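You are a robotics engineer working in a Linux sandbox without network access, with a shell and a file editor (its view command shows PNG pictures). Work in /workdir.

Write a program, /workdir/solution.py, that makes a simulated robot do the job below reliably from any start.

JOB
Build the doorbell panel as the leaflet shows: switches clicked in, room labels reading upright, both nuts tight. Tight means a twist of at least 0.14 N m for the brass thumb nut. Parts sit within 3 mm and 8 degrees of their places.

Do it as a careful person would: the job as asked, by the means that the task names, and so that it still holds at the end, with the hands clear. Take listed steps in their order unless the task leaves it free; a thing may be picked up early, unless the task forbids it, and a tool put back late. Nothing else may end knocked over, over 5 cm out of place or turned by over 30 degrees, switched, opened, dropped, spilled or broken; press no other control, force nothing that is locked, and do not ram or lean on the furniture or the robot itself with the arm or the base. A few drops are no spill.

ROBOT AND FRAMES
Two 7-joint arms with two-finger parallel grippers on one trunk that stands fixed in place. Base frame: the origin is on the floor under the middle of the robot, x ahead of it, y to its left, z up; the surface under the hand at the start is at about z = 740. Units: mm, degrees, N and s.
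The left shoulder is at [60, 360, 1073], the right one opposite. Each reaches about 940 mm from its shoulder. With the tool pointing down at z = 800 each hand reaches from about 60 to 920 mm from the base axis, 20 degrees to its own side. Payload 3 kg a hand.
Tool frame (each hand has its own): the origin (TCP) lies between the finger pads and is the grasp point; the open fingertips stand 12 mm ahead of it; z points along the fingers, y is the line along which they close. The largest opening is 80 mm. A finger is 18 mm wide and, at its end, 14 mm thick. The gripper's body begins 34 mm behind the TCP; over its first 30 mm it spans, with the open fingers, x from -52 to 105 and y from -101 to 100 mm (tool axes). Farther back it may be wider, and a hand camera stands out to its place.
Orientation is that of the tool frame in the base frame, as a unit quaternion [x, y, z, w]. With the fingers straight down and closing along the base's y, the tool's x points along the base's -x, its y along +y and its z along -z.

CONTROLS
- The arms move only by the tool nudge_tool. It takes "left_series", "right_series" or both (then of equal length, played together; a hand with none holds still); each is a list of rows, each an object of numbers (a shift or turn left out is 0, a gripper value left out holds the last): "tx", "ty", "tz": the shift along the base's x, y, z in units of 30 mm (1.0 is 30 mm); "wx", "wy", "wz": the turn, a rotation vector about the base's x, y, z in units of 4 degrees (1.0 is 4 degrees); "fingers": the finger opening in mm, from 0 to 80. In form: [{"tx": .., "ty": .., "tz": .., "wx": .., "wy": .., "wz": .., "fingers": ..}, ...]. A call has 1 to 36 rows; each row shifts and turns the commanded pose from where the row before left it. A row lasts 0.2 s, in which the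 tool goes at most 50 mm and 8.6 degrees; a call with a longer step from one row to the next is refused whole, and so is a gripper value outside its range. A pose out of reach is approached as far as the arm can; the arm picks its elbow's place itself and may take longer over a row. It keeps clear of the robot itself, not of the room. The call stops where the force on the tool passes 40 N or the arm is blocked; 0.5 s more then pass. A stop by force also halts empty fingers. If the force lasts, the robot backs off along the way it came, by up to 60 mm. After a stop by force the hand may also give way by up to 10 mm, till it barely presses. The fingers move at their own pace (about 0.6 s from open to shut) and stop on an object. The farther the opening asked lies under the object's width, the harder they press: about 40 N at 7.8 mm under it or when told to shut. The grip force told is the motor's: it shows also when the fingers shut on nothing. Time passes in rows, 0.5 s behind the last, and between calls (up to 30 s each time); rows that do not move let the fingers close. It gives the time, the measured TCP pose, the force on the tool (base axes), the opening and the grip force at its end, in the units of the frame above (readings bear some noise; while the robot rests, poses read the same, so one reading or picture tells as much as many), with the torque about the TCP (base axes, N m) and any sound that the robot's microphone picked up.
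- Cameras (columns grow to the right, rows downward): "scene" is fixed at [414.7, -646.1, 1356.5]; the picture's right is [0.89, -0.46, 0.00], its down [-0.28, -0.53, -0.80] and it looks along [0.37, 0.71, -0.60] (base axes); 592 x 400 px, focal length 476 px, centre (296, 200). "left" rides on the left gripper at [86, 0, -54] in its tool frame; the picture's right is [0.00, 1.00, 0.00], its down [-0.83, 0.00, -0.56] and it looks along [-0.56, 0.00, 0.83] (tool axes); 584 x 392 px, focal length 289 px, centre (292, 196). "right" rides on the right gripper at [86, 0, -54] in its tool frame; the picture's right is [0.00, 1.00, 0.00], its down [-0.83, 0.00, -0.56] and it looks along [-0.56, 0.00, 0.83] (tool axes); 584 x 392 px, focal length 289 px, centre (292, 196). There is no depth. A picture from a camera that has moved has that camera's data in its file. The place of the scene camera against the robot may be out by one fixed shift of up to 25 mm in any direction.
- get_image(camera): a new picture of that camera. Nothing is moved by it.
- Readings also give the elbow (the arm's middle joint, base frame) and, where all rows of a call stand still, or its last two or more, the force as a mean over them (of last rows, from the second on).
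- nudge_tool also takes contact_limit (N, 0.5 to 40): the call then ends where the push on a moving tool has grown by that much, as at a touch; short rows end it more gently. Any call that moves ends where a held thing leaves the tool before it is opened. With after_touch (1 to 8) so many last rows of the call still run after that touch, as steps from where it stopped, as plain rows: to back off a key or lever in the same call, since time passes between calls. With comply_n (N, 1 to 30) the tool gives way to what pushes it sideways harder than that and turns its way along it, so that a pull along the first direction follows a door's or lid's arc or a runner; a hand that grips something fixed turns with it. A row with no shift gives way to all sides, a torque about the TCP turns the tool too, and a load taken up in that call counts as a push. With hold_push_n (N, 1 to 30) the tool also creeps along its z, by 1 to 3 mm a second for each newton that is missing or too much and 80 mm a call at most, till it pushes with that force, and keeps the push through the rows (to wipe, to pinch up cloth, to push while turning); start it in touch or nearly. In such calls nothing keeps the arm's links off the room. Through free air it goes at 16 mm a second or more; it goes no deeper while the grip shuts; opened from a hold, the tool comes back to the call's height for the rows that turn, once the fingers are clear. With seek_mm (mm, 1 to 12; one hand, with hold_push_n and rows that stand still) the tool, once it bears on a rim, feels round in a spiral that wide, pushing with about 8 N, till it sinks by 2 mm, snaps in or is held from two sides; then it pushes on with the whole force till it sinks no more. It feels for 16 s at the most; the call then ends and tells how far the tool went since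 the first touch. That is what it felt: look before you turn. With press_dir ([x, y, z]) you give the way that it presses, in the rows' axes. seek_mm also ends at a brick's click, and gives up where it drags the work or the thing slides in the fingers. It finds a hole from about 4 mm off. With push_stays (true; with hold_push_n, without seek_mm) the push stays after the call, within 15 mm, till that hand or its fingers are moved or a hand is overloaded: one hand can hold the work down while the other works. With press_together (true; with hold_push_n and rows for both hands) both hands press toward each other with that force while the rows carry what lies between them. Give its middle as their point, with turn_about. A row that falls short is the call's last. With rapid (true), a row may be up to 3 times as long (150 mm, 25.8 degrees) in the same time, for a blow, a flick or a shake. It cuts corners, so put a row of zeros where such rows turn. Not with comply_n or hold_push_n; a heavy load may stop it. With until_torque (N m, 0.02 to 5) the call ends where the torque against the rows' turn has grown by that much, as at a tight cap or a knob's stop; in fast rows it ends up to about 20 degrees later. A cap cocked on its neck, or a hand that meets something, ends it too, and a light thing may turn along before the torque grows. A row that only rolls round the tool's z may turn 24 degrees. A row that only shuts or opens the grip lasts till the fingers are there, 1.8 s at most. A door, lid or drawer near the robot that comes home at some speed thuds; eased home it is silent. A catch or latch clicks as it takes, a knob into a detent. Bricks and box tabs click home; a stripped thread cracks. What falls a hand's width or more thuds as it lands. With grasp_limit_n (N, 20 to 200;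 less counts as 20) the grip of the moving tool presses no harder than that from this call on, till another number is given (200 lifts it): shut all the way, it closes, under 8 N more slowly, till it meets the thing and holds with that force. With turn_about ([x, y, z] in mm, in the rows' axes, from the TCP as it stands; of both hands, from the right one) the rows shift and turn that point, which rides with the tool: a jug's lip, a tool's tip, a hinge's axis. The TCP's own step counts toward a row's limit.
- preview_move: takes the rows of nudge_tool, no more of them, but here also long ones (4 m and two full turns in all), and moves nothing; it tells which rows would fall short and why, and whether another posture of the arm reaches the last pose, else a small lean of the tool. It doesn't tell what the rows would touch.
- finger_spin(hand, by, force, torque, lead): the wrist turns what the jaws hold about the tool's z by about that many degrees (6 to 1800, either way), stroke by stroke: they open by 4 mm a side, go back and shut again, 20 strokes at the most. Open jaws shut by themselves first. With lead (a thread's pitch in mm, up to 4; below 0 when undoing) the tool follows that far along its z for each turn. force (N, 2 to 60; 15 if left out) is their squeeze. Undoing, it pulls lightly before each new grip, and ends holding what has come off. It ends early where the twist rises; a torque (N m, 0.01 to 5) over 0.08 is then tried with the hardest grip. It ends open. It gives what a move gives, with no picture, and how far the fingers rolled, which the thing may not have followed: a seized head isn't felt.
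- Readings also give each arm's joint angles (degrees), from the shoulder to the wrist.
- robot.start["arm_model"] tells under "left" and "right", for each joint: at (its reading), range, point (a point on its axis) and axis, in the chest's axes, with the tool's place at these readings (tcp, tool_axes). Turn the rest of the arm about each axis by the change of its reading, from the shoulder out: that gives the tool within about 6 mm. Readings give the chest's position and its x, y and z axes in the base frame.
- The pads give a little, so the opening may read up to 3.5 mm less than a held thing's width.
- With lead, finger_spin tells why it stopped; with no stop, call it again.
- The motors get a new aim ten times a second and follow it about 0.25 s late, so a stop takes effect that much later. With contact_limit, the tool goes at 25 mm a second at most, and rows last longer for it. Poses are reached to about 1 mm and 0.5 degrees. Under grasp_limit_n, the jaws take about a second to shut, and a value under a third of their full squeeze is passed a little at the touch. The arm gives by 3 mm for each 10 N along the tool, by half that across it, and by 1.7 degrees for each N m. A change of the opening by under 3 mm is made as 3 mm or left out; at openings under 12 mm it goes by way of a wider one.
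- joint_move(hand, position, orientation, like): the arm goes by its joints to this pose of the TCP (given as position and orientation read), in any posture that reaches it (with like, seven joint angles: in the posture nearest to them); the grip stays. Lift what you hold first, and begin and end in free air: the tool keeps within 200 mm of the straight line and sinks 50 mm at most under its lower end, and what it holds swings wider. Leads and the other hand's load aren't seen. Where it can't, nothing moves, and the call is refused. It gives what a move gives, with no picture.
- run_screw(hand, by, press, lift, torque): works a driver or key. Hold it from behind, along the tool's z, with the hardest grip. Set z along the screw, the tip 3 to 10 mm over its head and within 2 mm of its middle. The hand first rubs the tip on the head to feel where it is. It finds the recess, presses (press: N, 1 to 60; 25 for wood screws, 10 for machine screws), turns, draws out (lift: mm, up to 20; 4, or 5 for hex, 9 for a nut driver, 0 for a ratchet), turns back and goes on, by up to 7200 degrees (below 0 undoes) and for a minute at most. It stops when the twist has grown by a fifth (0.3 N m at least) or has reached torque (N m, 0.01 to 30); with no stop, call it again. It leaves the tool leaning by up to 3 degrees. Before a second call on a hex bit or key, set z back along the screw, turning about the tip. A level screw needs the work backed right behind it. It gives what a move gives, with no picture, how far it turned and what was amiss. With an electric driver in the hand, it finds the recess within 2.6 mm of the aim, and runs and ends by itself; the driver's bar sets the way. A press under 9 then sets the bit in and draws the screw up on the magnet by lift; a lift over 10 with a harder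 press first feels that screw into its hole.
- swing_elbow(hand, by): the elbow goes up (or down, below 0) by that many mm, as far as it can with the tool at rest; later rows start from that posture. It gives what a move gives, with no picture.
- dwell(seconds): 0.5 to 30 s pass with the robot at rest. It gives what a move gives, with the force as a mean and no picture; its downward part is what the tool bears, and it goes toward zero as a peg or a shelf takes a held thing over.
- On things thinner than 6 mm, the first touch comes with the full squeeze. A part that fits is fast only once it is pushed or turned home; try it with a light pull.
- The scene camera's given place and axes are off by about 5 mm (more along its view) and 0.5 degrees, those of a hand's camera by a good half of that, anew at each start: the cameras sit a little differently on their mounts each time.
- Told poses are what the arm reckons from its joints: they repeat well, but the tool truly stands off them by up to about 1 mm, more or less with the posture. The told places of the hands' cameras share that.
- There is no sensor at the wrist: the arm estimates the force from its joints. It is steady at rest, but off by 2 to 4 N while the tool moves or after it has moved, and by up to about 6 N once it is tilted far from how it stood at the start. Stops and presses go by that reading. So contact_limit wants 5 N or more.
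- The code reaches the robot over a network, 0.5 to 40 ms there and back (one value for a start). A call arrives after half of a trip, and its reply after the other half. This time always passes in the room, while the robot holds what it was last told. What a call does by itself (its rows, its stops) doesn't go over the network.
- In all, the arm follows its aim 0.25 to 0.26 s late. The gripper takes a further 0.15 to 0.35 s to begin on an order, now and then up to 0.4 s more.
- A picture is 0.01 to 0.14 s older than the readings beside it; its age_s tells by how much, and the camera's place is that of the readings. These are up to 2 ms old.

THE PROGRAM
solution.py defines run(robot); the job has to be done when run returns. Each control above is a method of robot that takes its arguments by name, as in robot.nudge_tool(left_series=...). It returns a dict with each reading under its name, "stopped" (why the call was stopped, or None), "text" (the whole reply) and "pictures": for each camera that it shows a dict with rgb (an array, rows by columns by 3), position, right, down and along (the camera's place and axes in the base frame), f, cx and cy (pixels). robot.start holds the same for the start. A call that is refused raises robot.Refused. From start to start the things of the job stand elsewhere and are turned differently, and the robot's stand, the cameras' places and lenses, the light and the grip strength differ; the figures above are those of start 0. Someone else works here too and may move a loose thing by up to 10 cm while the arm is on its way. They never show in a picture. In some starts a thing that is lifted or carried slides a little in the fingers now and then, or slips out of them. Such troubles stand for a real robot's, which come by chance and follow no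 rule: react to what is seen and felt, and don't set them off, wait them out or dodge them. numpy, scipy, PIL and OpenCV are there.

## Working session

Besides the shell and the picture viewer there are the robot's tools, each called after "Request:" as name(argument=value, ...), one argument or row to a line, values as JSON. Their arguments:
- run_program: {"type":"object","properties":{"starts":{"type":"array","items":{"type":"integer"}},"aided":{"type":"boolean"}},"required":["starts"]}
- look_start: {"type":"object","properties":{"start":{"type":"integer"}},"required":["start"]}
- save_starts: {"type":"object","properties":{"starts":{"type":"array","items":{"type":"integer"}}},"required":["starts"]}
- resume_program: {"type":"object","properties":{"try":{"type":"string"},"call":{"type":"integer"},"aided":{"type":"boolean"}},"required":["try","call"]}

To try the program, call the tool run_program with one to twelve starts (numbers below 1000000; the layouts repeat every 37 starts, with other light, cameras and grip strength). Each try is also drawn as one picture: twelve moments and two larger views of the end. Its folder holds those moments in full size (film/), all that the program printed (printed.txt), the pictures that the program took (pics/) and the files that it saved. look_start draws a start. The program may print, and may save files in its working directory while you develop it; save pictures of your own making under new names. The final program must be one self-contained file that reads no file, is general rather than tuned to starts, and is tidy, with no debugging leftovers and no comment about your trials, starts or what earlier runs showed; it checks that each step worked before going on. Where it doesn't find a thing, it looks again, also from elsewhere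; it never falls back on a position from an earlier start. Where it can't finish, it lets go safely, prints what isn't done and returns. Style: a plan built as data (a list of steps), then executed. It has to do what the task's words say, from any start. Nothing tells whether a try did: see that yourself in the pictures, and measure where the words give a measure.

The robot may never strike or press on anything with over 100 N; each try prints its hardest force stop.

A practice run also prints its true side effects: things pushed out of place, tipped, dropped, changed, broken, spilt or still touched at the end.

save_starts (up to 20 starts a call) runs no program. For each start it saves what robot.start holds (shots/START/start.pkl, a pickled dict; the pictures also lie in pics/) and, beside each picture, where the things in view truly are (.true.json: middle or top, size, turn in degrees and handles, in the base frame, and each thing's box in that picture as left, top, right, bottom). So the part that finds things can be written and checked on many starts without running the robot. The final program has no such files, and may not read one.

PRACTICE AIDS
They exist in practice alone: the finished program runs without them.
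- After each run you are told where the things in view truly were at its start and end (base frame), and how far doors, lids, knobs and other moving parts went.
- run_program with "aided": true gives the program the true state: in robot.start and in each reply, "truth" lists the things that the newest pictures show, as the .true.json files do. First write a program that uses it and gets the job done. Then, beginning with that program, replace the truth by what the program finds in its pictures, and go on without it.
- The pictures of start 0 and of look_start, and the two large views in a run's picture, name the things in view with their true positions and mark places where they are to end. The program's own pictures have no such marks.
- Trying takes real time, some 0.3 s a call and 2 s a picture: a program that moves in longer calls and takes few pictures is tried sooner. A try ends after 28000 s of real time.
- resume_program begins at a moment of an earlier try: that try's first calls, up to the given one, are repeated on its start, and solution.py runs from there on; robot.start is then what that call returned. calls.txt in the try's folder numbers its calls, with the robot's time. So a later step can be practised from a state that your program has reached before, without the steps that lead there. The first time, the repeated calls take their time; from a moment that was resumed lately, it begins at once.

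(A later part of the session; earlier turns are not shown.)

Request:
run_program(
  starts=[3,36,13,17,2,24,31,26,27,5,9,15],
  aided=true,
)

```text
start 3: the program ran to its end; ended at 832 s after 441 calls; force stops 5, the hardest at 40 N; side effects: none; picture: runs/022_start3/film.png
truly, at the start (base frame, mm): bell back plate middle [805.0, -75.0, 768.0], turned -80.0 degrees; bell button middle [845.0, 263.0, 749.0], turned -41.0 degrees; red room label middle [750.0, -242.0, 756.0], turned -81.0 degrees; bell button middle [795.0, 120.0, 753.0], turned 90.0 degrees; yellow room label middle [681.0, -254.0, 756.0], turned -81.0 degrees; bell button middle [795.0, 62.0, 753.0], turned 90.0 degrees; blue room label middle [819.0, -231.0, 756.0], turned -81.0 degrees; bell cover middle [764.0, -327.0, 756.0], turned -81.0 degrees; bell switch middle [796.0, 238.0, 750.0], turned 22.0 degrees; bell switch middle [720.0, 120.0, 754.0], turned -90.0 degrees; bell switch middle [720.0, 62.0, 754.0], turned -90.0 degrees; brass thumb nut middle [870.0, 160.0, 752.0], turned 90.0 degrees; brass thumb nut middle [870.0, 80.0, 752.0], turned 90.0 degrees; teal cover tray middle [758.0, -292.0, 746.0], turned -81.0 degrees; teal switch tray middle [795.0, 120.0, 746.0], turned -90.0 degrees
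truly, at the end (base frame, mm): bell back plate middle [694.0, -102.0, 767.0], turned -84.0 degrees; bell button middle [624.0, -109.0, 784.0], turned -38.0 degrees; red room label middle [766.0, -95.0, 773.0], turned -84.0 degrees; bell button middle [682.0, -104.0, 784.0], turned 97.0 degrees; yellow room label middle [708.0, -100.0, 773.0], turned -84.0 degrees; bell button middle [739.0, -97.0, 784.0], turned 98.0 degrees; blue room label middle [651.0, -107.0, 773.0], turned -84.0 degrees; bell cover middle [694.0, -102.0, 772.0], turned -85.0 degrees; brass thumb nut middle [595.0, -112.0, 792.0], turned 78.0 degrees; brass thumb nut middle [794.0, -92.0, 793.0], turned 36.0 degrees; teal cover tray middle [758.0, -292.0, 746.0], turned -81.0 degrees
slide the panel back to where the plate lay: the plate did not follow the hand
slide the panel back to where the plate lay: the plate did not follow the hand
slide the panel back to where the plate lay: the plate did not follow the hand
slide the panel back to where the plate lay: the plate did not follow the hand
slide the panel back to where the plate lay: the plate did not follow the hand
Not done: slide the panel back to where the plate lay

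start 36: the program ran to its end; ended at 720 s after 367 calls; force stops 0; side effects: none; picture: runs/022_start36/film.png
truly, at the start (base frame, mm): bell back plate middle [799.0, -12.0, 768.0], turned -94.0 degrees; bell button middle [789.0, 336.0, 749.0], turned -129.0 degrees; red room label middle [723.0, -202.0, 756.0], turned -78.0 degrees; bell button middle [745.0, 170.0, 753.0], turned 90.0 degrees; yellow room label middle [655.0, -217.0, 756.0], turned -78.0 degrees; bell button middle [745.0, 112.0, 753.0], turned 90.0 degrees; blue room label middle [792.0, -188.0, 756.0], turned -78.0 degrees; bell cover middle [741.0, -286.0, 756.0], turned -78.0 degrees; bell switch middle [660.0, 248.0, 754.0], turned -147.0 degrees; bell switch middle [670.0, 170.0, 754.0], turned -90.0 degrees; bell switch middle [670.0, 112.0, 754.0], turned -90.0 degrees; brass thumb nut middle [820.0, 210.0, 752.0], turned 90.0 degrees; brass thumb nut middle [820.0, 130.0, 752.0], turned 90.0 degrees; teal cover tray middle [734.0, -251.0, 746.0], turned -78.0 degrees; teal switch tray middle [745.0, 170.0, 746.0], turned -90.0 degrees
truly, at the end (base frame, mm): bell back plate middle [799.0, -12.0, 768.0], turned -94.0 degrees; bell button middle [728.0, -7.0, 785.0], turned -132.0 degrees; red room label middle [871.0, -17.0, 773.0], turned -94.0 degrees; bell button middle [786.0, -11.0, 785.0], turned 86.0 degrees; yellow room label middle [813.0, -13.0, 773.0], turned -94.0 degrees; bell button middle [844.0, -15.0, 785.0], turned 86.0 degrees; blue room label middle [755.0, -9.0, 773.0], turned -94.0 degrees; bell cover middle [799.0, -12.0, 773.0], turned -94.0 degrees; brass thumb nut middle [699.0, -5.0, 793.0], turned 68.0 degrees; brass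 thumb nut middle [898.0, -18.0, 793.0], turned 71.0 degrees; teal cover tray middle [734.0, -251.0, 746.0], turned -78.0 degrees; teal switch tray middle [745.0, 170.0, 746.0], turned -90.0 degrees
The doorbell panel is built.

start 13: the program ran to its end; ended at 801 s after 410 calls; force stops 0; side effects: none; picture: runs/022_start13/film.png
truly, at the start (base frame, mm): bell back plate middle [792.0, 59.0, 768.0], turned -96.0 degrees; bell button middle [845.0, 356.0, 753.0], turned 63.0 degrees; red room label middle [691.0, -110.0, 756.0], turned -90.0 degrees; bell button middle [745.0, 270.0, 753.0], turned 90.0 degrees; yellow room label middle [621.0, -110.0, 756.0], turned -90.0 degrees; bell button middle [745.0, 212.0, 753.0], turned 90.0 degrees; blue room label middle [761.0, -109.0, 756.0], turned -90.0 degrees; bell cover middle [691.0, -196.0, 756.0], turned -90.0 degrees; bell switch middle [767.0, 433.0, 750.0], turned 0.0 degrees; bell switch middle [670.0, 270.0, 754.0], turned -90.0 degrees; bell switch middle [670.0, 212.0, 754.0], turned -90.0 degrees; brass thumb nut middle [820.0, 310.0, 752.0], turned 90.0 degrees; brass thumb nut middle [820.0, 230.0, 752.0], turned 90.0 degrees; teal switch tray middle [745.0, 270.0, 746.0], turned -90.0 degrees; teal cover tray middle [691.0, -160.0, 746.0], turned -90.0 degrees
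truly, at the end (base frame, mm): bell back plate middle [793.0, 60.0, 768.0], turned -95.0 degrees; bell button middle [722.0, 66.0, 785.0], turned 59.0 degrees; red room label middle [865.0, 53.0, 773.0], turned -95.0 degrees; bell button middle [780.0, 61.0, 785.0], turned 84.0 degrees; yellow room label middle [807.0, 58.0, 773.0], turned -95.0 degrees; bell button middle [838.0, 56.0, 785.0], turned 85.0 degrees; blue room label middle [749.0, 64.0, 773.0], turned -95.0 degrees; bell cover middle [792.0, 60.0, 773.0], turned -95.0 degrees; brass thumb nut middle [693.0, 69.0, 793.0], turned 69.0 degrees; brass thumb nut middle [892.0, 51.0, 793.0], turned 68.0 degrees; teal switch tray middle [746.0, 270.0, 746.0], turned -90.0 degrees; teal cover tray middle [691.0, -159.0, 746.0], turned -90.0 degrees
The doorbell panel is built.

start 17: the program ran to its end; ended at 656 s after 328 calls; force stops 0; side effects: none; picture: runs/022_start17/film.png
truly, at the start (base frame, mm): bell back plate middle [769.0, 64.0, 768.0], turned -93.0 degrees; bell button middle [852.0, 353.0, 753.0], turned -22.0 degrees; red room label middle [754.0, -95.0, 756.0], turned -76.0 degrees; bell button middle [745.0, 270.0, 753.0], turned 90.0 degrees; yellow room label middle [686.0, -112.0, 756.0], turned -76.0 degrees; bell button middle [745.0, 212.0, 753.0], turned 90.0 degrees; blue room label middle [822.0, -79.0, 756.0], turned -76.0 degrees; bell cover middle [774.0, -179.0, 756.0], turned -76.0 degrees; bell switch middle [789.0, 430.0, 750.0], turned -78.0 degrees; bell switch middle [670.0, 270.0, 754.0], turned -90.0 degrees; bell switch middle [670.0, 212.0, 754.0], turned -90.0 degrees; brass thumb nut middle [820.0, 310.0, 752.0], turned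 90.0 degrees; brass thumb nut middle [820.0, 230.0, 752.0], turned 90.0 degrees; teal cover tray middle [766.0, -144.0, 746.0], turned -76.0 degrees; teal switch tray middle [745.0, 270.0, 746.0], turned -90.0 degrees
truly, at the end (base frame, mm): bell back plate middle [769.0, 64.0, 768.0], turned -93.0 degrees; bell button middle [699.0, 68.0, 785.0], turned -26.0 degrees; red room label middle [842.0, 60.0, 773.0], turned -93.0 degrees; bell button middle [757.0, 64.0, 785.0], turned 86.0 degrees; yellow room label middle [784.0, 63.0, 773.0], turned -93.0 degrees; bell button middle [815.0, 61.0, 785.0], turned 87.0 degrees; blue room label middle [726.0, 66.0, 773.0], turned -93.0 degrees; bell cover middle [770.0, 63.0, 773.0], turned -93.0 degrees; brass thumb nut middle [669.0, 69.0, 793.0], turned 67.0 degrees; brass thumb nut middle [869.0, 58.0, 793.0], turned 69.0 degrees; teal switch tray middle [745.0, 270.0, 746.0], turned -90.0 degrees
The doorbell panel is built.

start 2: the program ran to its end; ended at 942 s after 449 calls; force stops 0; side effects: none; picture: runs/022_start2/film.png
truly, at the start (base frame, mm): bell back plate middle [705.0, -49.0, 768.0], turned 99.0 degrees; bell button middle [812.0, 286.0, 749.0], turned 52.0 degrees; red room label middle [745.0, -223.0, 756.0], turned -98.0 degrees; bell button middle [745.0, 170.0, 753.0], turned 90.0 degrees; yellow room label middle [676.0, -213.0, 756.0], turned -98.0 degrees; bell button middle [745.0, 112.0, 753.0], turned 90.0 degrees; blue room label middle [814.0, -233.0, 756.0], turned -98.0 degrees; bell cover middle [733.0, -308.0, 756.0], turned -98.0 degrees; bell switch middle [743.0, 333.0, 750.0], turned -5.0 degrees; bell switch middle [670.0, 170.0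, 754.0], turned -90.0 degrees; bell switch middle [670.0, 112.0, 754.0], turned -90.0 degrees; brass thumb nut middle [820.0, 210.0, 752.0], turned 90.0 degrees; brass thumb nut middle [820.0, 130.0, 752.0], turned 90.0 degrees; teal cover tray middle [738.0, -272.0, 746.0], turned -98.0 degrees; teal switch tray middle [745.0, 170.0, 746.0], turned -90.0 degrees
truly, at the end (base frame, mm): bell back plate middle [705.0, -49.0, 768.0], turned 100.0 degrees; bell button middle [775.0, -37.0, 785.0], turned 18.0 degrees; red room label middle [634.0, -62.0, 773.0], turned 100.0 degrees; bell button middle [718.0, -47.0, 785.0], turned 99.0 degrees; yellow room label middle [691.0, -52.0, 773.0], turned 100.0 degrees; bell button middle [661.0, -57.0, 785.0], turned 99.0 degrees; blue room label middle [748.0, -42.0, 773.0], turned 100.0 degrees; bell cover middle [706.0, -49.0, 773.0], turned 99.0 degrees; brass thumb nut middle [804.0, -33.0, 793.0], turned 78.0 degrees; brass thumb nut middle [607.0, -66.0, 793.0], turned 73.0 degrees; teal cover tray middle [738.0, -273.0, 746.0], turned -98.0 degrees; teal switch tray middle [745.0, 170.0, 746.0], turned -90.0 degrees
set button 3: no button could be taken
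put the cover on: the cover slipped out of the fingers
set nut 1 on its stud: the nut sits askew in the fingers
The doorbell panel is built.

start 24: the program ran to its end; ended at 726 s after 374 calls; force stops 0; side effects: none; picture: runs/022_start24/film.png
truly, at the start (base frame, mm): bell back plate middle [738.0, -111.0, 768.0], turned -87.0 degrees; bell button middle [738.0, 305.0, 749.0], turned 131.0 degrees; red room label middle [747.0, -288.0, 756.0], turned -93.0 degrees; bell button middle [756.0, 121.0, 753.0], turned 86.0 degrees; yellow room label middle [677.0, -285.0, 756.0], turned -93.0 degrees; bell button middle [752.0, 63.0, 753.0], turned 86.0 degrees; blue room label middle [817.0, -291.0, 756.0], turned -93.0 degrees; bell cover middle [743.0, -374.0, 756.0], turned -93.0 degrees; bell switch middle [700.0, 243.0, 750.0], turned 112.0 degrees; bell switch middle [681.0, 127.0, 754.0], turned -94.0 degrees; bell switch middle [677.0, 69.0, 754.0], turned -94.0 degrees; brass thumb nut middle [834.0, 155.0, 752.0], turned 86.0 degrees; brass thumb nut middle [828.0, 75.0, 752.0], turned 86.0 degrees; teal switch tray middle [756.0, 121.0, 746.0], turned -94.0 degrees
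truly, at the end (base frame, mm): bell back plate middle [738.0, -110.0, 768.0], turned -87.0 degrees; bell button middle [668.0, -114.0, 785.0], turned 134.0 degrees; red room label middle [811.0, -107.0, 773.0], turned -87.0 degrees; bell button middle [784.0, -108.0, 785.0], turned 89.0 degrees; yellow room label middle [753.0, -110.0, 773.0], turned -87.0 degrees; bell button middle [726.0, -111.0, 785.0], turned 95.0 degrees; blue room label middle [695.0, -113.0, 773.0], turned -87.0 degrees; bell cover middle [739.0, -111.0, 773.0], turned -87.0 degrees; brass thumb nut middle [638.0, -116.0, 793.0], turned 70.0 degrees; brass thumb nut middle [838.0, -105.0, 793.0], turned 73.0 degrees; teal cover tray middle [745.0, -338.0, 746.0], turned -93.0 degrees
The doorbell panel is built.

start 31: the program ran to its end; ended at 811 s after 415 calls; force stops 0; side effects: none; picture: runs/022_start31/film.png
truly, at the start (base frame, mm): bell back plate middle [737.0, -102.0, 768.0], turned 89.0 degrees; bell button middle [732.0, 146.0, 753.0], turned -149.0 degrees; red room label middle [746.0, -305.0, 756.0], turned -58.0 degrees; bell button middle [745.0, 70.0, 753.0], turned 90.0 degrees; yellow room label middle [687.0, -342.0, 756.0], turned -58.0 degrees; bell button middle [745.0, 12.0, 753.0], turned 90.0 degrees; blue room label middle [806.0, -268.0, 756.0], turned -58.0 degrees; bell cover middle [792.0, -378.0, 756.0], turned -58.0 degrees; bell switch middle [734.0, 201.0, 750.0], turned -77.0 degrees; bell switch middle [670.0, 70.0, 754.0], turned -90.0 degrees; bell switch middle [670.0, 12.0, 754.0], turned -90.0 degrees; brass thumb nut middle [820.0, 110.0, 752.0], turned 90.0 degrees; brass thumb nut middle [820.0, 30.0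, 752.0], turned 90.0 degrees; teal cover tray middle [773.0, -347.0, 746.0], turned -58.0 degrees; teal switch tray middle [745.0, 70.0, 746.0], turned -90.0 degrees
truly, at the end (base frame, mm): bell back plate middle [738.0, -101.0, 768.0], turned 89.0 degrees; bell button middle [809.0, -102.0, 785.0], turned -150.0 degrees; red room label middle [666.0, -100.0, 773.0], turned 89.0 degrees; bell button middle [751.0, -101.0, 785.0], turned 90.0 degrees; yellow room label middle [723.0, -101.0, 773.0], turned 89.0 degrees; bell button middle [692.0, -101.0, 785.0], turned 89.0 degrees; blue room label middle [781.0, -102.0, 773.0], turned 89.0 degrees; bell cover middle [737.0, -101.0, 773.0], turned 89.0 degrees; brass thumb nut middle [838.0, -102.0, 793.0], turned 74.0 degrees; brass thumb nut middle [638.0, -100.0, 793.0], turned 74.0 degrees; teal cover tray middle [773.0, -347.0, 746.0], turned -58.0 degrees
The doorbell panel is built.

start 26: the program ran to its end; ended at 731 s after 402 calls; force stops 5, the hardest at 40 N; side effects: none; picture: runs/022_start26/film.png
truly, at the start (base frame, mm): bell back plate middle [697.0, -113.0, 768.0], turned -89.0 degrees; bell button middle [796.0, 152.0, 753.0], turned -110.0 degrees; red room label middle [716.0, -275.0, 756.0], turned -98.0 degrees; bell button middle [745.0, 70.0, 753.0], turned 90.0 degrees; yellow room label middle [647.0, -265.0, 756.0], turned -98.0 degrees; bell button middle [745.0, 12.0, 753.0], turned 90.0 degrees; blue room label middle [786.0, -284.0, 756.0], turned -98.0 degrees; bell cover middle [705.0, -360.0, 756.0], turned -98.0 degrees; bell switch middle [665.0, 255.0, 750.0], turned 15.0 degrees; bell switch middle [670.0, 70.0, 754.0], turned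 -90.0 degrees; bell switch middle [670.0, 12.0, 754.0], turned -90.0 degrees; brass thumb nut middle [820.0, 110.0, 752.0], turned 90.0 degrees; brass thumb nut middle [820.0, 30.0, 752.0], turned 90.0 degrees; teal switch tray middle [745.0, 70.0, 746.0], turned -90.0 degrees; teal cover tray middle [710.0, -324.0, 746.0], turned -98.0 degrees
truly, at the end (base frame, mm): bell back plate middle [649.0, -119.0, 767.0], turned -90.0 degrees; bell button middle [578.0, -120.0, 784.0], turned -19.0 degrees; red room label middle [721.0, -118.0, 773.0], turned -89.0 degrees; bell button middle [636.0, -119.0, 784.0], turned 91.0 degrees; yellow room label middle [663.0, -119.0, 773.0], turned -89.0 degrees; bell button middle [694.0, -119.0, 784.0], turned 91.0 degrees; blue room label middle [605.0, -120.0, 773.0], turned -89.0 degrees; bell cover middle [648.0, -120.0, 772.0], turned -90.0 degrees; brass thumb nut middle [548.0, -120.0, 792.0], turned 70.0 degrees; brass thumb nut middle [748.0, -118.0, 793.0], turned 66.0 degrees; teal cover tray middle [710.0, -324.0, 746.0], turned -98.0 degrees
set nut 2 on its stud: the nut slipped out of the fingers
slide the panel back to where the plate lay: the plate did not follow the hand
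slide the panel back to where the plate lay: the plate did not follow the hand
slide the panel back to where the plate lay: the plate did not follow the hand
slide the panel back to where the plate lay: the plate did not follow the hand
slide the panel back to where the plate lay: the plate did not follow the hand
Not done: slide the panel back to where the plate lay

start 27: the program ran to its end; ended at 838 s after 431 calls; force stops 5, the hardest at 40 N; side effects: none; picture: runs/022_start27/film.png
truly, at the start (base frame, mm): bell back plate middle [766.0, -137.0, 768.0], turned -98.0 degrees; bell button middle [782.0, 235.0, 749.0], turned -34.0 degrees; red room label middle [704.0, -333.0, 756.0], turned -73.0 degrees; bell button middle [745.0, 70.0, 753.0], turned 90.0 degrees; yellow room label middle [637.0, -353.0, 756.0], turned -73.0 degrees; bell button middle [745.0, 12.0, 753.0], turned 90.0 degrees; blue room label middle [771.0, -313.0, 756.0], turned -73.0 degrees; bell cover middle [729.0, -415.0, 756.0], turned -73.0 degrees; bell switch middle [685.0, 186.0, 750.0], turned -86.0 degrees; bell switch middle [670.0, 70.0, 754.0], turned -90.0 degrees; bell switch middle [670.0, 12.0, 754.0], turned -90.0 degrees; brass thumb nut middle [820.0, 110.0, 752.0], turned 90.0 degrees; brass thumb nut middle [820.0, 30.0, 752.0], turned 90.0 degrees; teal cover tray middle [719.0, -381.0, 746.0], turned -73.0 degrees; teal switch tray middle [745.0, 70.0, 746.0], turned -90.0 degrees
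truly, at the end (base frame, mm): bell back plate middle [646.0, -115.0, 767.0], turned -94.0 degrees; bell button middle [576.0, -110.0, 784.0], turned -35.0 degrees; red room label middle [718.0, -120.0, 773.0], turned -94.0 degrees; bell button middle [634.0, -114.0, 784.0], turned 86.0 degrees; yellow room label middle [661.0, -116.0, 773.0], turned -94.0 degrees; bell button middle [691.0, -118.0, 784.0], turned 86.0 degrees; blue room label middle [603.0, -112.0, 773.0], turned -94.0 degrees; bell cover middle [646.0, -115.0, 772.0], turned -94.0 degrees; brass thumb nut middle [746.0, -121.0, 793.0], turned 52.0 degrees; brass thumb nut middle [546.0, -109.0, 792.0], turned 63.0 degrees; teal cover tray middle [719.0, -381.0, 746.0], turned -73.0 degrees
slide the panel back to where the plate lay: the plate did not follow the hand
slide the panel back to where the plate lay: the plate did not follow the hand
slide the panel back to where the plate lay: the plate did not follow the hand
slide the panel back to where the plate lay: the plate did not follow the hand
slide the panel back to where the plate lay: the plate did not follow the hand
Not done: slide the panel back to where the plate lay

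start 5: the program ran to its end; ended at 878 s after 461 calls; force stops 0; side effects: none; picture: runs/022_start5/film.png
truly, at the start (base frame, mm): bell back plate middle [712.0, -43.0, 768.0], turned 73.0 degrees; bell button middle [710.0, 351.0, 749.0], turned 48.0 degrees; red room label middle [720.0, -241.0, 756.0], turned -100.0 degrees; bell button middle [745.0, 170.0, 753.0], turned 90.0 degrees; yellow room label middle [651.0, -228.0, 756.0], turned -100.0 degrees; bell button middle [745.0, 112.0, 753.0], turned 90.0 degrees; blue room label middle [789.0, -253.0, 756.0], turned -100.0 degrees; bell cover middle [704.0, -325.0, 756.0], turned -100.0 degrees; bell switch middle [767.0, 255.0, 754.0], turned -177.0 degrees; bell switch middle [670.0, 170.0, 754.0], turned -90.0 degrees; bell switch middle [670.0, 112.0, 754.0], turned -90.0 degrees; brass thumb nut middle [820.0, 210.0, 752.0], turned 90.0 degrees; brass thumb nut middle [820.0, 130.0, 752.0], turned 90.0 degrees; teal switch tray middle [745.0, 170.0, 746.0], turned -90.0 degrees; teal cover tray middle [711.0, -290.0, 746.0], turned -100.0 degrees
truly, at the end (base frame, mm): bell back plate middle [668.0, -30.0, 768.0], turned 72.0 degrees; bell button middle [735.0, -51.0, 785.0], turned 30.0 degrees; red room label middle [598.0, -9.0, 773.0], turned 72.0 degrees; bell button middle [679.0, -34.0, 785.0], turned 72.0 degrees; yellow room label middle [654.0, -26.0, 773.0], turned 72.0 degrees; bell button middle [624.0, -17.0, 785.0], turned 28.0 degrees; blue room label middle [709.0, -43.0, 773.0], turned 72.0 degrees; bell cover middle [667.0, -30.0, 773.0], turned 72.0 degrees; brass thumb nut middle [617.0, -111.0, 751.0], turned 30.0 degrees; brass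 thumb nut middle [572.0, 0.0, 793.0], turned 55.0 degrees; teal cover tray middle [711.0, -290.0, 746.0], turned -100.0 degrees; teal switch tray middle [745.0, 170.0, 746.0], turned -90.0 degrees
tighten nut 1: the nut is not tight on the cover
set nut 2 on its stud: no nut could be taken
set nut 2 on its stud: no nut could be taken
set nut 2 on its stud: the nut slipped out of the fingers
set nut 2 on its stud: the fingers did not close on the nut
set nut 2 on its stud: the fingers did not close on the nut
Not done: set nut 2 on its stud; tighten nut 2; slide the panel back to where the plate lay

start 9: the program ran to its end; ended at 1351 s after 691 calls; force stops 0; side effects: none; picture: runs/022_start9/film.png
truly, at the start (base frame, mm): bell back plate middle [738.0, -24.0, 768.0], turned -96.0 degrees; bell button middle [841.0, 262.0, 753.0], turned 100.0 degrees; red room label middle [748.0, -235.0, 756.0], turned -64.0 degrees; bell button middle [752.0, 183.0, 753.0], turned 91.0 degrees; yellow room label middle [686.0, -266.0, 756.0], turned -64.0 degrees; bell button middle [752.0, 125.0, 753.0], turned 91.0 degrees; blue room label middle [811.0, -204.0, 756.0], turned -64.0 degrees; bell cover middle [786.0, -312.0, 756.0], turned -64.0 degrees; bell switch middle [756.0, 346.0, 750.0], turned -29.0 degrees; bell switch middle [677.0, 182.0, 754.0], turned -89.0 degrees; bell switch middle [677.0, 124.0, 754.0], turned -89.0 degrees; brass thumb nut middle [826.0, 223.0, 752.0], turned 91.0 degrees; brass thumb nut middle [827.0, 143.0, 752.0], turned 91.0 degrees; teal cover tray middle [770.0, -279.0, 746.0], turned -64.0 degrees; teal switch tray middle [752.0, 183.0, 746.0], turned -89.0 degrees
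truly, at the end (base frame, mm): bell back plate middle [735.0, -23.0, 768.0], turned -97.0 degrees; bell button middle [665.0, -14.0, 785.0], turned 79.0 degrees; red room label middle [807.0, -32.0, 773.0], turned -97.0 degrees; bell button middle [723.0, -21.0, 785.0], turned 97.0 degrees; yellow room label middle [750.0, -25.0, 773.0], turned -97.0 degrees; bell button middle [781.0, -28.0, 785.0], turned 97.0 degrees; blue room label middle [692.0, -18.0, 773.0], turned -97.0 degrees; bell cover middle [736.0, -23.0, 773.0], turned -97.0 degrees; brass thumb nut middle [636.0, -11.0, 793.0], turned 59.0 degrees; brass thumb nut middle [835.0, -35.0, 793.0], turned 63.0 degrees; teal cover tray middle [770.0, -279.0, 746.0], turned -64.0 degrees; teal switch tray middle [752.0, 183.0, 746.0], turned -89.0 degrees
set the yellow label upright: the yellow label did not go down into its place
put the cover on: the cover sits askew in the fingers
tighten nut 1: the nut is not tight on the cover
tighten nut 1: the nut is not tight on the cover
set nut 2 on its stud: the nut slipped out of the fingers
The doorbell panel is built.

start 15: the program ran to its end; ended at 723 s after 376 calls; force stops 0; side effects: none; picture: runs/022_start15/film.png
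truly, at the start (base frame, mm): bell back plate middle [726.0, -92.0, 768.0], turned 86.0 degrees; bell button middle [791.0, 273.0, 749.0], turned -149.0 degrees; red room label middle [730.0, -236.0, 756.0], turned -96.0 degrees; bell button middle [745.0, 120.0, 753.0], turned 90.0 degrees; yellow room label middle [660.0, -229.0, 756.0], turned -96.0 degrees; bell button middle [745.0, 62.0, 753.0], turned 90.0 degrees; blue room label middle [800.0, -244.0, 756.0], turned -96.0 degrees; bell cover middle [721.0, -322.0, 756.0], turned -96.0 degrees; bell switch middle [763.0, 189.0, 754.0], turned -121.0 degrees; bell switch middle [670.0, 120.0, 754.0], turned -90.0 degrees; bell switch middle [670.0, 62.0, 754.0], turned -90.0 degrees; brass thumb nut middle [820.0, 160.0, 752.0], turned 90.0 degrees; brass thumb nut middle [820.0, 80.0, 752.0], turned 90.0 degrees; teal switch tray middle [745.0, 120.0, 746.0], turned -90.0 degrees; teal cover tray middle [725.0, -286.0, 746.0], turned -96.0 degrees
truly, at the end (base frame, mm): bell back plate middle [648.0, -79.0, 767.0], turned 89.0 degrees; bell button middle [718.0, -80.0, 784.0], turned -151.0 degrees; red room label middle [575.0, -78.0, 772.0], turned 89.0 degrees; bell button middle [660.0, -79.0, 784.0], turned 89.0 degrees; yellow room label middle [634.0, -79.0, 773.0], turned 89.0 degrees; bell button middle [603.0, -78.0, 784.0], turned 88.0 degrees; blue room label middle [692.0, -79.0, 773.0], turned 89.0 degrees; bell cover middle [648.0, -79.0, 772.0], turned 89.0 degrees; brass thumb nut middle [548.0, -78.0, 792.0], turned 70.0 degrees; brass thumb nut middle [821.0, 260.0, 748.0], turned 90.0 degrees; teal cover tray middle [725.0, -286.0, 746.0], turned -96.0 degrees
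set nut 2 on its stud: no nut could be taken
set nut 2 on its stud: no nut could be taken
set nut 2 on its stud: no nut could be taken
set nut 2 on its stud: no nut could be taken
set nut 2 on its stud: no nut could be taken
Not done: set nut 2 on its stud; tighten nut 2; slide the panel back to where the plate lay
```

```bash
cd /workdir; python3 sm.py '021_*'
```

```text
(no output)
```

```bash
cd /workdir; ls -d runs/02[12]* | tr '\n' ' '; python3 sm.py '022_*' | sed 's/<<PRINT [^:>]*: /<</g; s/p12 p20/P/g; s/  */ /g' | cut -c1-1100
```

```text
runs/022_start13 runs/022_start15 runs/022_start17 runs/022_start2 runs/022_start24 runs/022_start26 runs/022_start27 runs/022_start3 runs/022_start31 runs/022_start36 runs/022_start5 runs/022_start9 == runs/022_start13 #410 t801.4 nudge l
 | swi i rub6 P! | swi i rub6 P p30! | swi i rub6 P! | red i p7 rub7 | yel in0.68(0.6,-0.6) p7 rub7 | blu i p7 | but i | but i | but i | cov i | nut in0.58(-0.0,0.3) | tig .07 .03 .04 .14 .03 .0 .09 .12 .13 .03 .11 .1 .1 .15 | nut i | tig .0 .05 .09 .04 .1 .09 .02 .13 .15 .15 <<PRINT The doorbell panel is built.>>
== runs/022_start15 #376 t723.3 nudge l
 | swi i P p30! | swi i rub6 P! | swi i P p30! | red i p7 rub7 | yel i p7 rub7 | blu i | but in0.65(1.3,1.4) p7 rub7 | but i | but i | cov i | nut relay i s0.74 | tig .19 .27 s0.68 | nut <<no nut could be taken>> | nut <<no nut could be taken>> | nut <<no nut could be taken>> | nut <<no nut could be taken>> | nut <<no nut could be taken>> <<set nut 2 on its stud; tighten nut 2; slide the panel back to where the plate lay>>
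== runs/022_start17 #328 t656.4 nudge l
 | swi i rub6 P! | swi i P! | swi i rub6 P! | red i p7 | yel i | blu relay i | but i | but i p7 | but i | cov i | nut i p7 rub7 | tig .1 .16 .17 | nut i | tig .16 .2 <<PRINT The doorbell panel is built.>>
== runs/022_start2 #449 t942.4 nudge r
 | swi i P p30! | swi i P! | swi i rub6 P p30! | red i | yel i p7 rub7 | blu i p7 | but in0.65(0.8,1.3) p7 | but in0.58(1.0,1.3) | but <<no button could be taken>> | but relay i | cov SLIP <<the cover slipped out of the fingers>> | cov i | nut in0.49(0.4,-0.3) <<the nut sits askew in the fingers>> relay | nut in0.62(0.4,-0.3) | tig .32 .1 .22 | nut in0.67(0.3,-0.6) p7 rub7 | tig .22 .05 .37 <<PRINT The doorbell panel is built.>>
== runs/022_start24 #374 t725.9 nudge r
 | swi i P! | swi i P p30! | swi relay i P p30! | red i | yel i | blu i | but i s0.71 | but i p7 rub7 | but in0.66(1.6,0.9) p7 rub7 in0.58(1.6,1.0) p7 rub7 | cov i | nut relay in0.61(-0.4,-0.2) | tig .25 .21 | nut relay in0.61(-0.2,-1.1) in0.67(0.3,-1.3) | tig .18 .1 .13 .23 s0.74 <<PRINT The doorbell panel is built.>>
== runs/022_start26 #402 t730.8 nudge r
 | swi i P p30! | swi i P p30! | swi i P p30! | red i p7 rub7 | yel in0.61(0.7,-0.6) p7 rub7 | blu i | but i s0.71 | but i | but in0.67(0.5,1.4) p7 | cov i | nut relay in0.61(0.1,-0.1) s0.63 | tig .14 .29 | nut relay SLIP <<the nut slipped out of the fingers>> | nut i | tig .18 .27 STOP#347 <<the plate did not follow the hand>> STOP#359 <<the plate did not follow the hand>> STOP#371 <<the plate did not follow the hand>> STOP#383 <<the plate did not follow the hand>> STOP#395 <<the plate did not follow the hand>> <<slide the panel back to where the plate lay>>
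== runs/022_start27 #431 t838.5 nudge r
 | swi i rub6 P p30! | swi i P0.4 P p30! | swi i P0.34 i P0.35 rub6 p12 i P0.35 rub6 P! P0.41 | red i | yel in0.64(0.9,-0.3) p7 rub7 | blu i | but i | but in0.56(1.6,0.8) P0.41 in0.52(1.8,0.7) P0.41 p7 rub7 in0.54(1.9,0.5) P0.41 | but in0.54(1.9,1.0) P0.35 p7 rub7 | cov i | nut relay relay in0.58(0.2,-0.4) | tig .23 .41 | nut i p7 rub7 s0.73 | tig .26 .25 s0.74 STOP#360 <<the plate did not follow the hand>> STOP#372 P0.07 <<the plate did not follow the hand>> STOP#392 P0.07 <<the plate did not follow the hand>> STOP#412 <<the plate did not follow the hand>> STOP#424 <<the plate did not follow the hand>> <<slide the panel back to where the plate lay>>
== runs/022_start3 #441 t832.1 nudge r
 | swi i P! | swi i rub6 P p30! | swi i rub6 P! | red i p7 rub7 | yel i p7 | blu in0.62(-0.1,-0.4) | but relay i | but in0.58(0.9,1.6) p7 | but in0.52(0.9,1.5) | cov i | nut relay in0.65(-0.5,-0.2) | tig .31 .23 | nut relay i p7 rub7 | tig .09 .15 .09 .03 .13 .19 STOP#370 P0.19 <<the plate did not follow the hand>> STOP#390 <<the plate did not follow the hand>> STOP#402 <<the plate did not follow the hand>> STOP#414 <<the plate did not follow the hand>> STOP#426 P0.18 <<the plate did not follow the hand>> <<slide the panel back to where the plate lay>>
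== runs/022_start31 #415 t810.8 nudge r
 | swi i p12! | swi i rub6 P! | swi relay i P p30! | red i p7 rub7 | yel i p7 | blu i | but i | but in0.68(1.4,1.3) p7 rub7 | but relay i | cov i | nut relay in0.67(0.7,-0.2) | tig .13 .01 .04 .05 .17 .15 | nut relay i | tig -.01 .03 .02 .0 .13 .08 .14 .17 .17 <<PRINT The doorbell panel is built.>>
== runs/022_start36 #367 t720.2 nudge r
 | swi i rub6 P! | swi i P! | swi i rub6 P! | red i | yel i | blu in0.74(2.8,-0.2) in0.88(1.6,1.5) p7 rub7 | but i | but i | but i | cov i | nut in0.58(-0.1,-0.5) | tig .07 .11 .14 .15 | nut in0.69(0.1,-0.5) | tig .03 .08 .1 .04 .11 .14 .12 .09 .11 .11 .17 <<PRINT The doorbell panel is built.>>
== runs/022_start5 #461 t878.3 nudge r
 | swi i rub6 P! | swi i rub6 P! | swi i P! | red i | yel i p7 | blu i p7 rub7 | but i | but i | but i | cov i | nut i | tig .06 .06 .07 .05 .07 .03 .09 .06 .09 .07 -.05 .08 .1 .0 .08 .11 <<the nut is not tight on the cover>> | tig .03 .11 .07 .14 .14 | nut <<no nut could be taken>> | nut <<no nut could be taken>> | nut relay SLIP <<the nut slipped out of the fingers>> | nut <<the fingers did not close on the nut>> | nut <<the fingers did not close on the nut>> <<set nut 2 on its stud; tighten nut 2; slide the panel back to where the plate lay>>
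== runs/022_start9 #691 t1351.5 nudge 
 | swi i rub6 P! | swi i P! | swi i P! | red i | yel in0.69(0.6,-0.3) p7 rub7 in0.86(1.6,-1.2) p7 rub7 in0.81(1.9,-1.4) p7 rub7 <<< mount RAISED Miss('the yellow label did not go down into its place')>> <<the yellow label did not go down into its place>> relay | yel in0.75(1.4,1.6) p7 rub7 in0.67(1.3,2.0) p7 rub7 in0.71(0.7,2.5) p7 rub7 | blu i p7 | but i | but in0.68(-0.2,-0.2) p7 | but in0.65(1.6,1.1) p7 | cov in0.34(-1.6,0.3) <<the cover sits askew in the fingers>> relay | cov i | nut i s0.74 | tig .01 .0 -.05 -.04 -.03 -.05 -.04 .0 .08 .08 .0 .09 .05 .04 .05 .03 <<the nut is not tight on the cover>> | tig .09 .13 .09 .06 .01 .02 .09 .08 .06 .04 -.07 .12 .02 .11 .08 .03 <<the nut is not tight on the cover>> | tig .09 .09 .1 .08 .07 .11 .1 .09 .09 .11 .11 .18 .1 .12 .15 s0.65 | nut SLIP <<the nut slipped out of the fingers>> | nut in0.61(0.2,-0.4) | tig .13 .17 .1 .06 .11 .19 s0.71 <<PRINT The doorbell panel is built.>>
```

```bash
cd /workdir && awk '/put_plate_back/{f=1} f' runs/022_start26/trace.txt | head -24 | cut -c1-260
```

```text
> put_plate_back
> slide_plate (695.73 -115.52 740.00 0.34 0.00)
> refind_plate right
   #341 t663.7 nudge l [480.3, 400.4, 980.1] F[-1.3, -1.7, 0.0] w37.2 g0.0  
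   #342 t666.6 nudge r [644.5, -119.0, 859.3] F[0.4, 0.3, 0.6] w80.0 g0.0  
   #343 look
     plate (644.37 -118.18 740.56 1.22 0.00) q0.62 sh0.81
   #344 t668.3 nudge r [601.0, -118.9, 809.0] F[0.5, 1.0, 0.3] w76.0 g0.1  
   #345 t670.0 nudge r [600.9, -119.0, 784.3] F[0.7, 0.9, -0.2] w76.0 g0.2 {'contact_limit': 8} 
   #346 t671.7 nudge r [600.8, -118.9, 784.3] F[0.6, 0.3, -0.7] w55.9 g30.9 {'grasp_limit_n': 30} 
   #347 t673.0 nudge r [607.9, -118.7, 783.9] F[0.8, -0.5, 1.2] w55.9 g31.8  stops so far: 1, the hardest at 40 N | stopped in row 4 (right hand): the force on the tool passed its limit at 40 N (the readings are from after the stop)
   #348 t674.3 nudge r [607.9, -118.7, 783.9] F[1.8, 0.7, 0.3] w76.9 g0.1  stops so far: 1, the hardest at 40 N
> refind_plate right
   #349 t675.5 nudge r [608.8, -118.5, 834.9] F[0.0, 1.1, -0.9] w76.9 g0.0  stops so far: 1, the hardest at 40 N
   #350 t676.6 nudge r [650.9, -118.3, 859.9] F[1.7, 1.0, 0.6] w79.8 g0.1  stops so far: 1, the hardest at 40 N
   #351 look
     plate (647.48 -118.40 740.38 1.06 0.00) q0.57 sh0.75
< slide_plate RAISED Setback('the plate did not follow the hand')
< put_plate_back RAISED Setback('the plate did not follow the hand')
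PRINT slide the panel back to where the plate lay: the plate did not follow the hand
> recover
> refind_plate right
   #352 t677.8 nudge r [648.3, -118.1, 859.9] F[1.6, 0.6, -0.1] w79.8 g0.0  stops so far: 1, the hardest at 40 N
   #353 look
```

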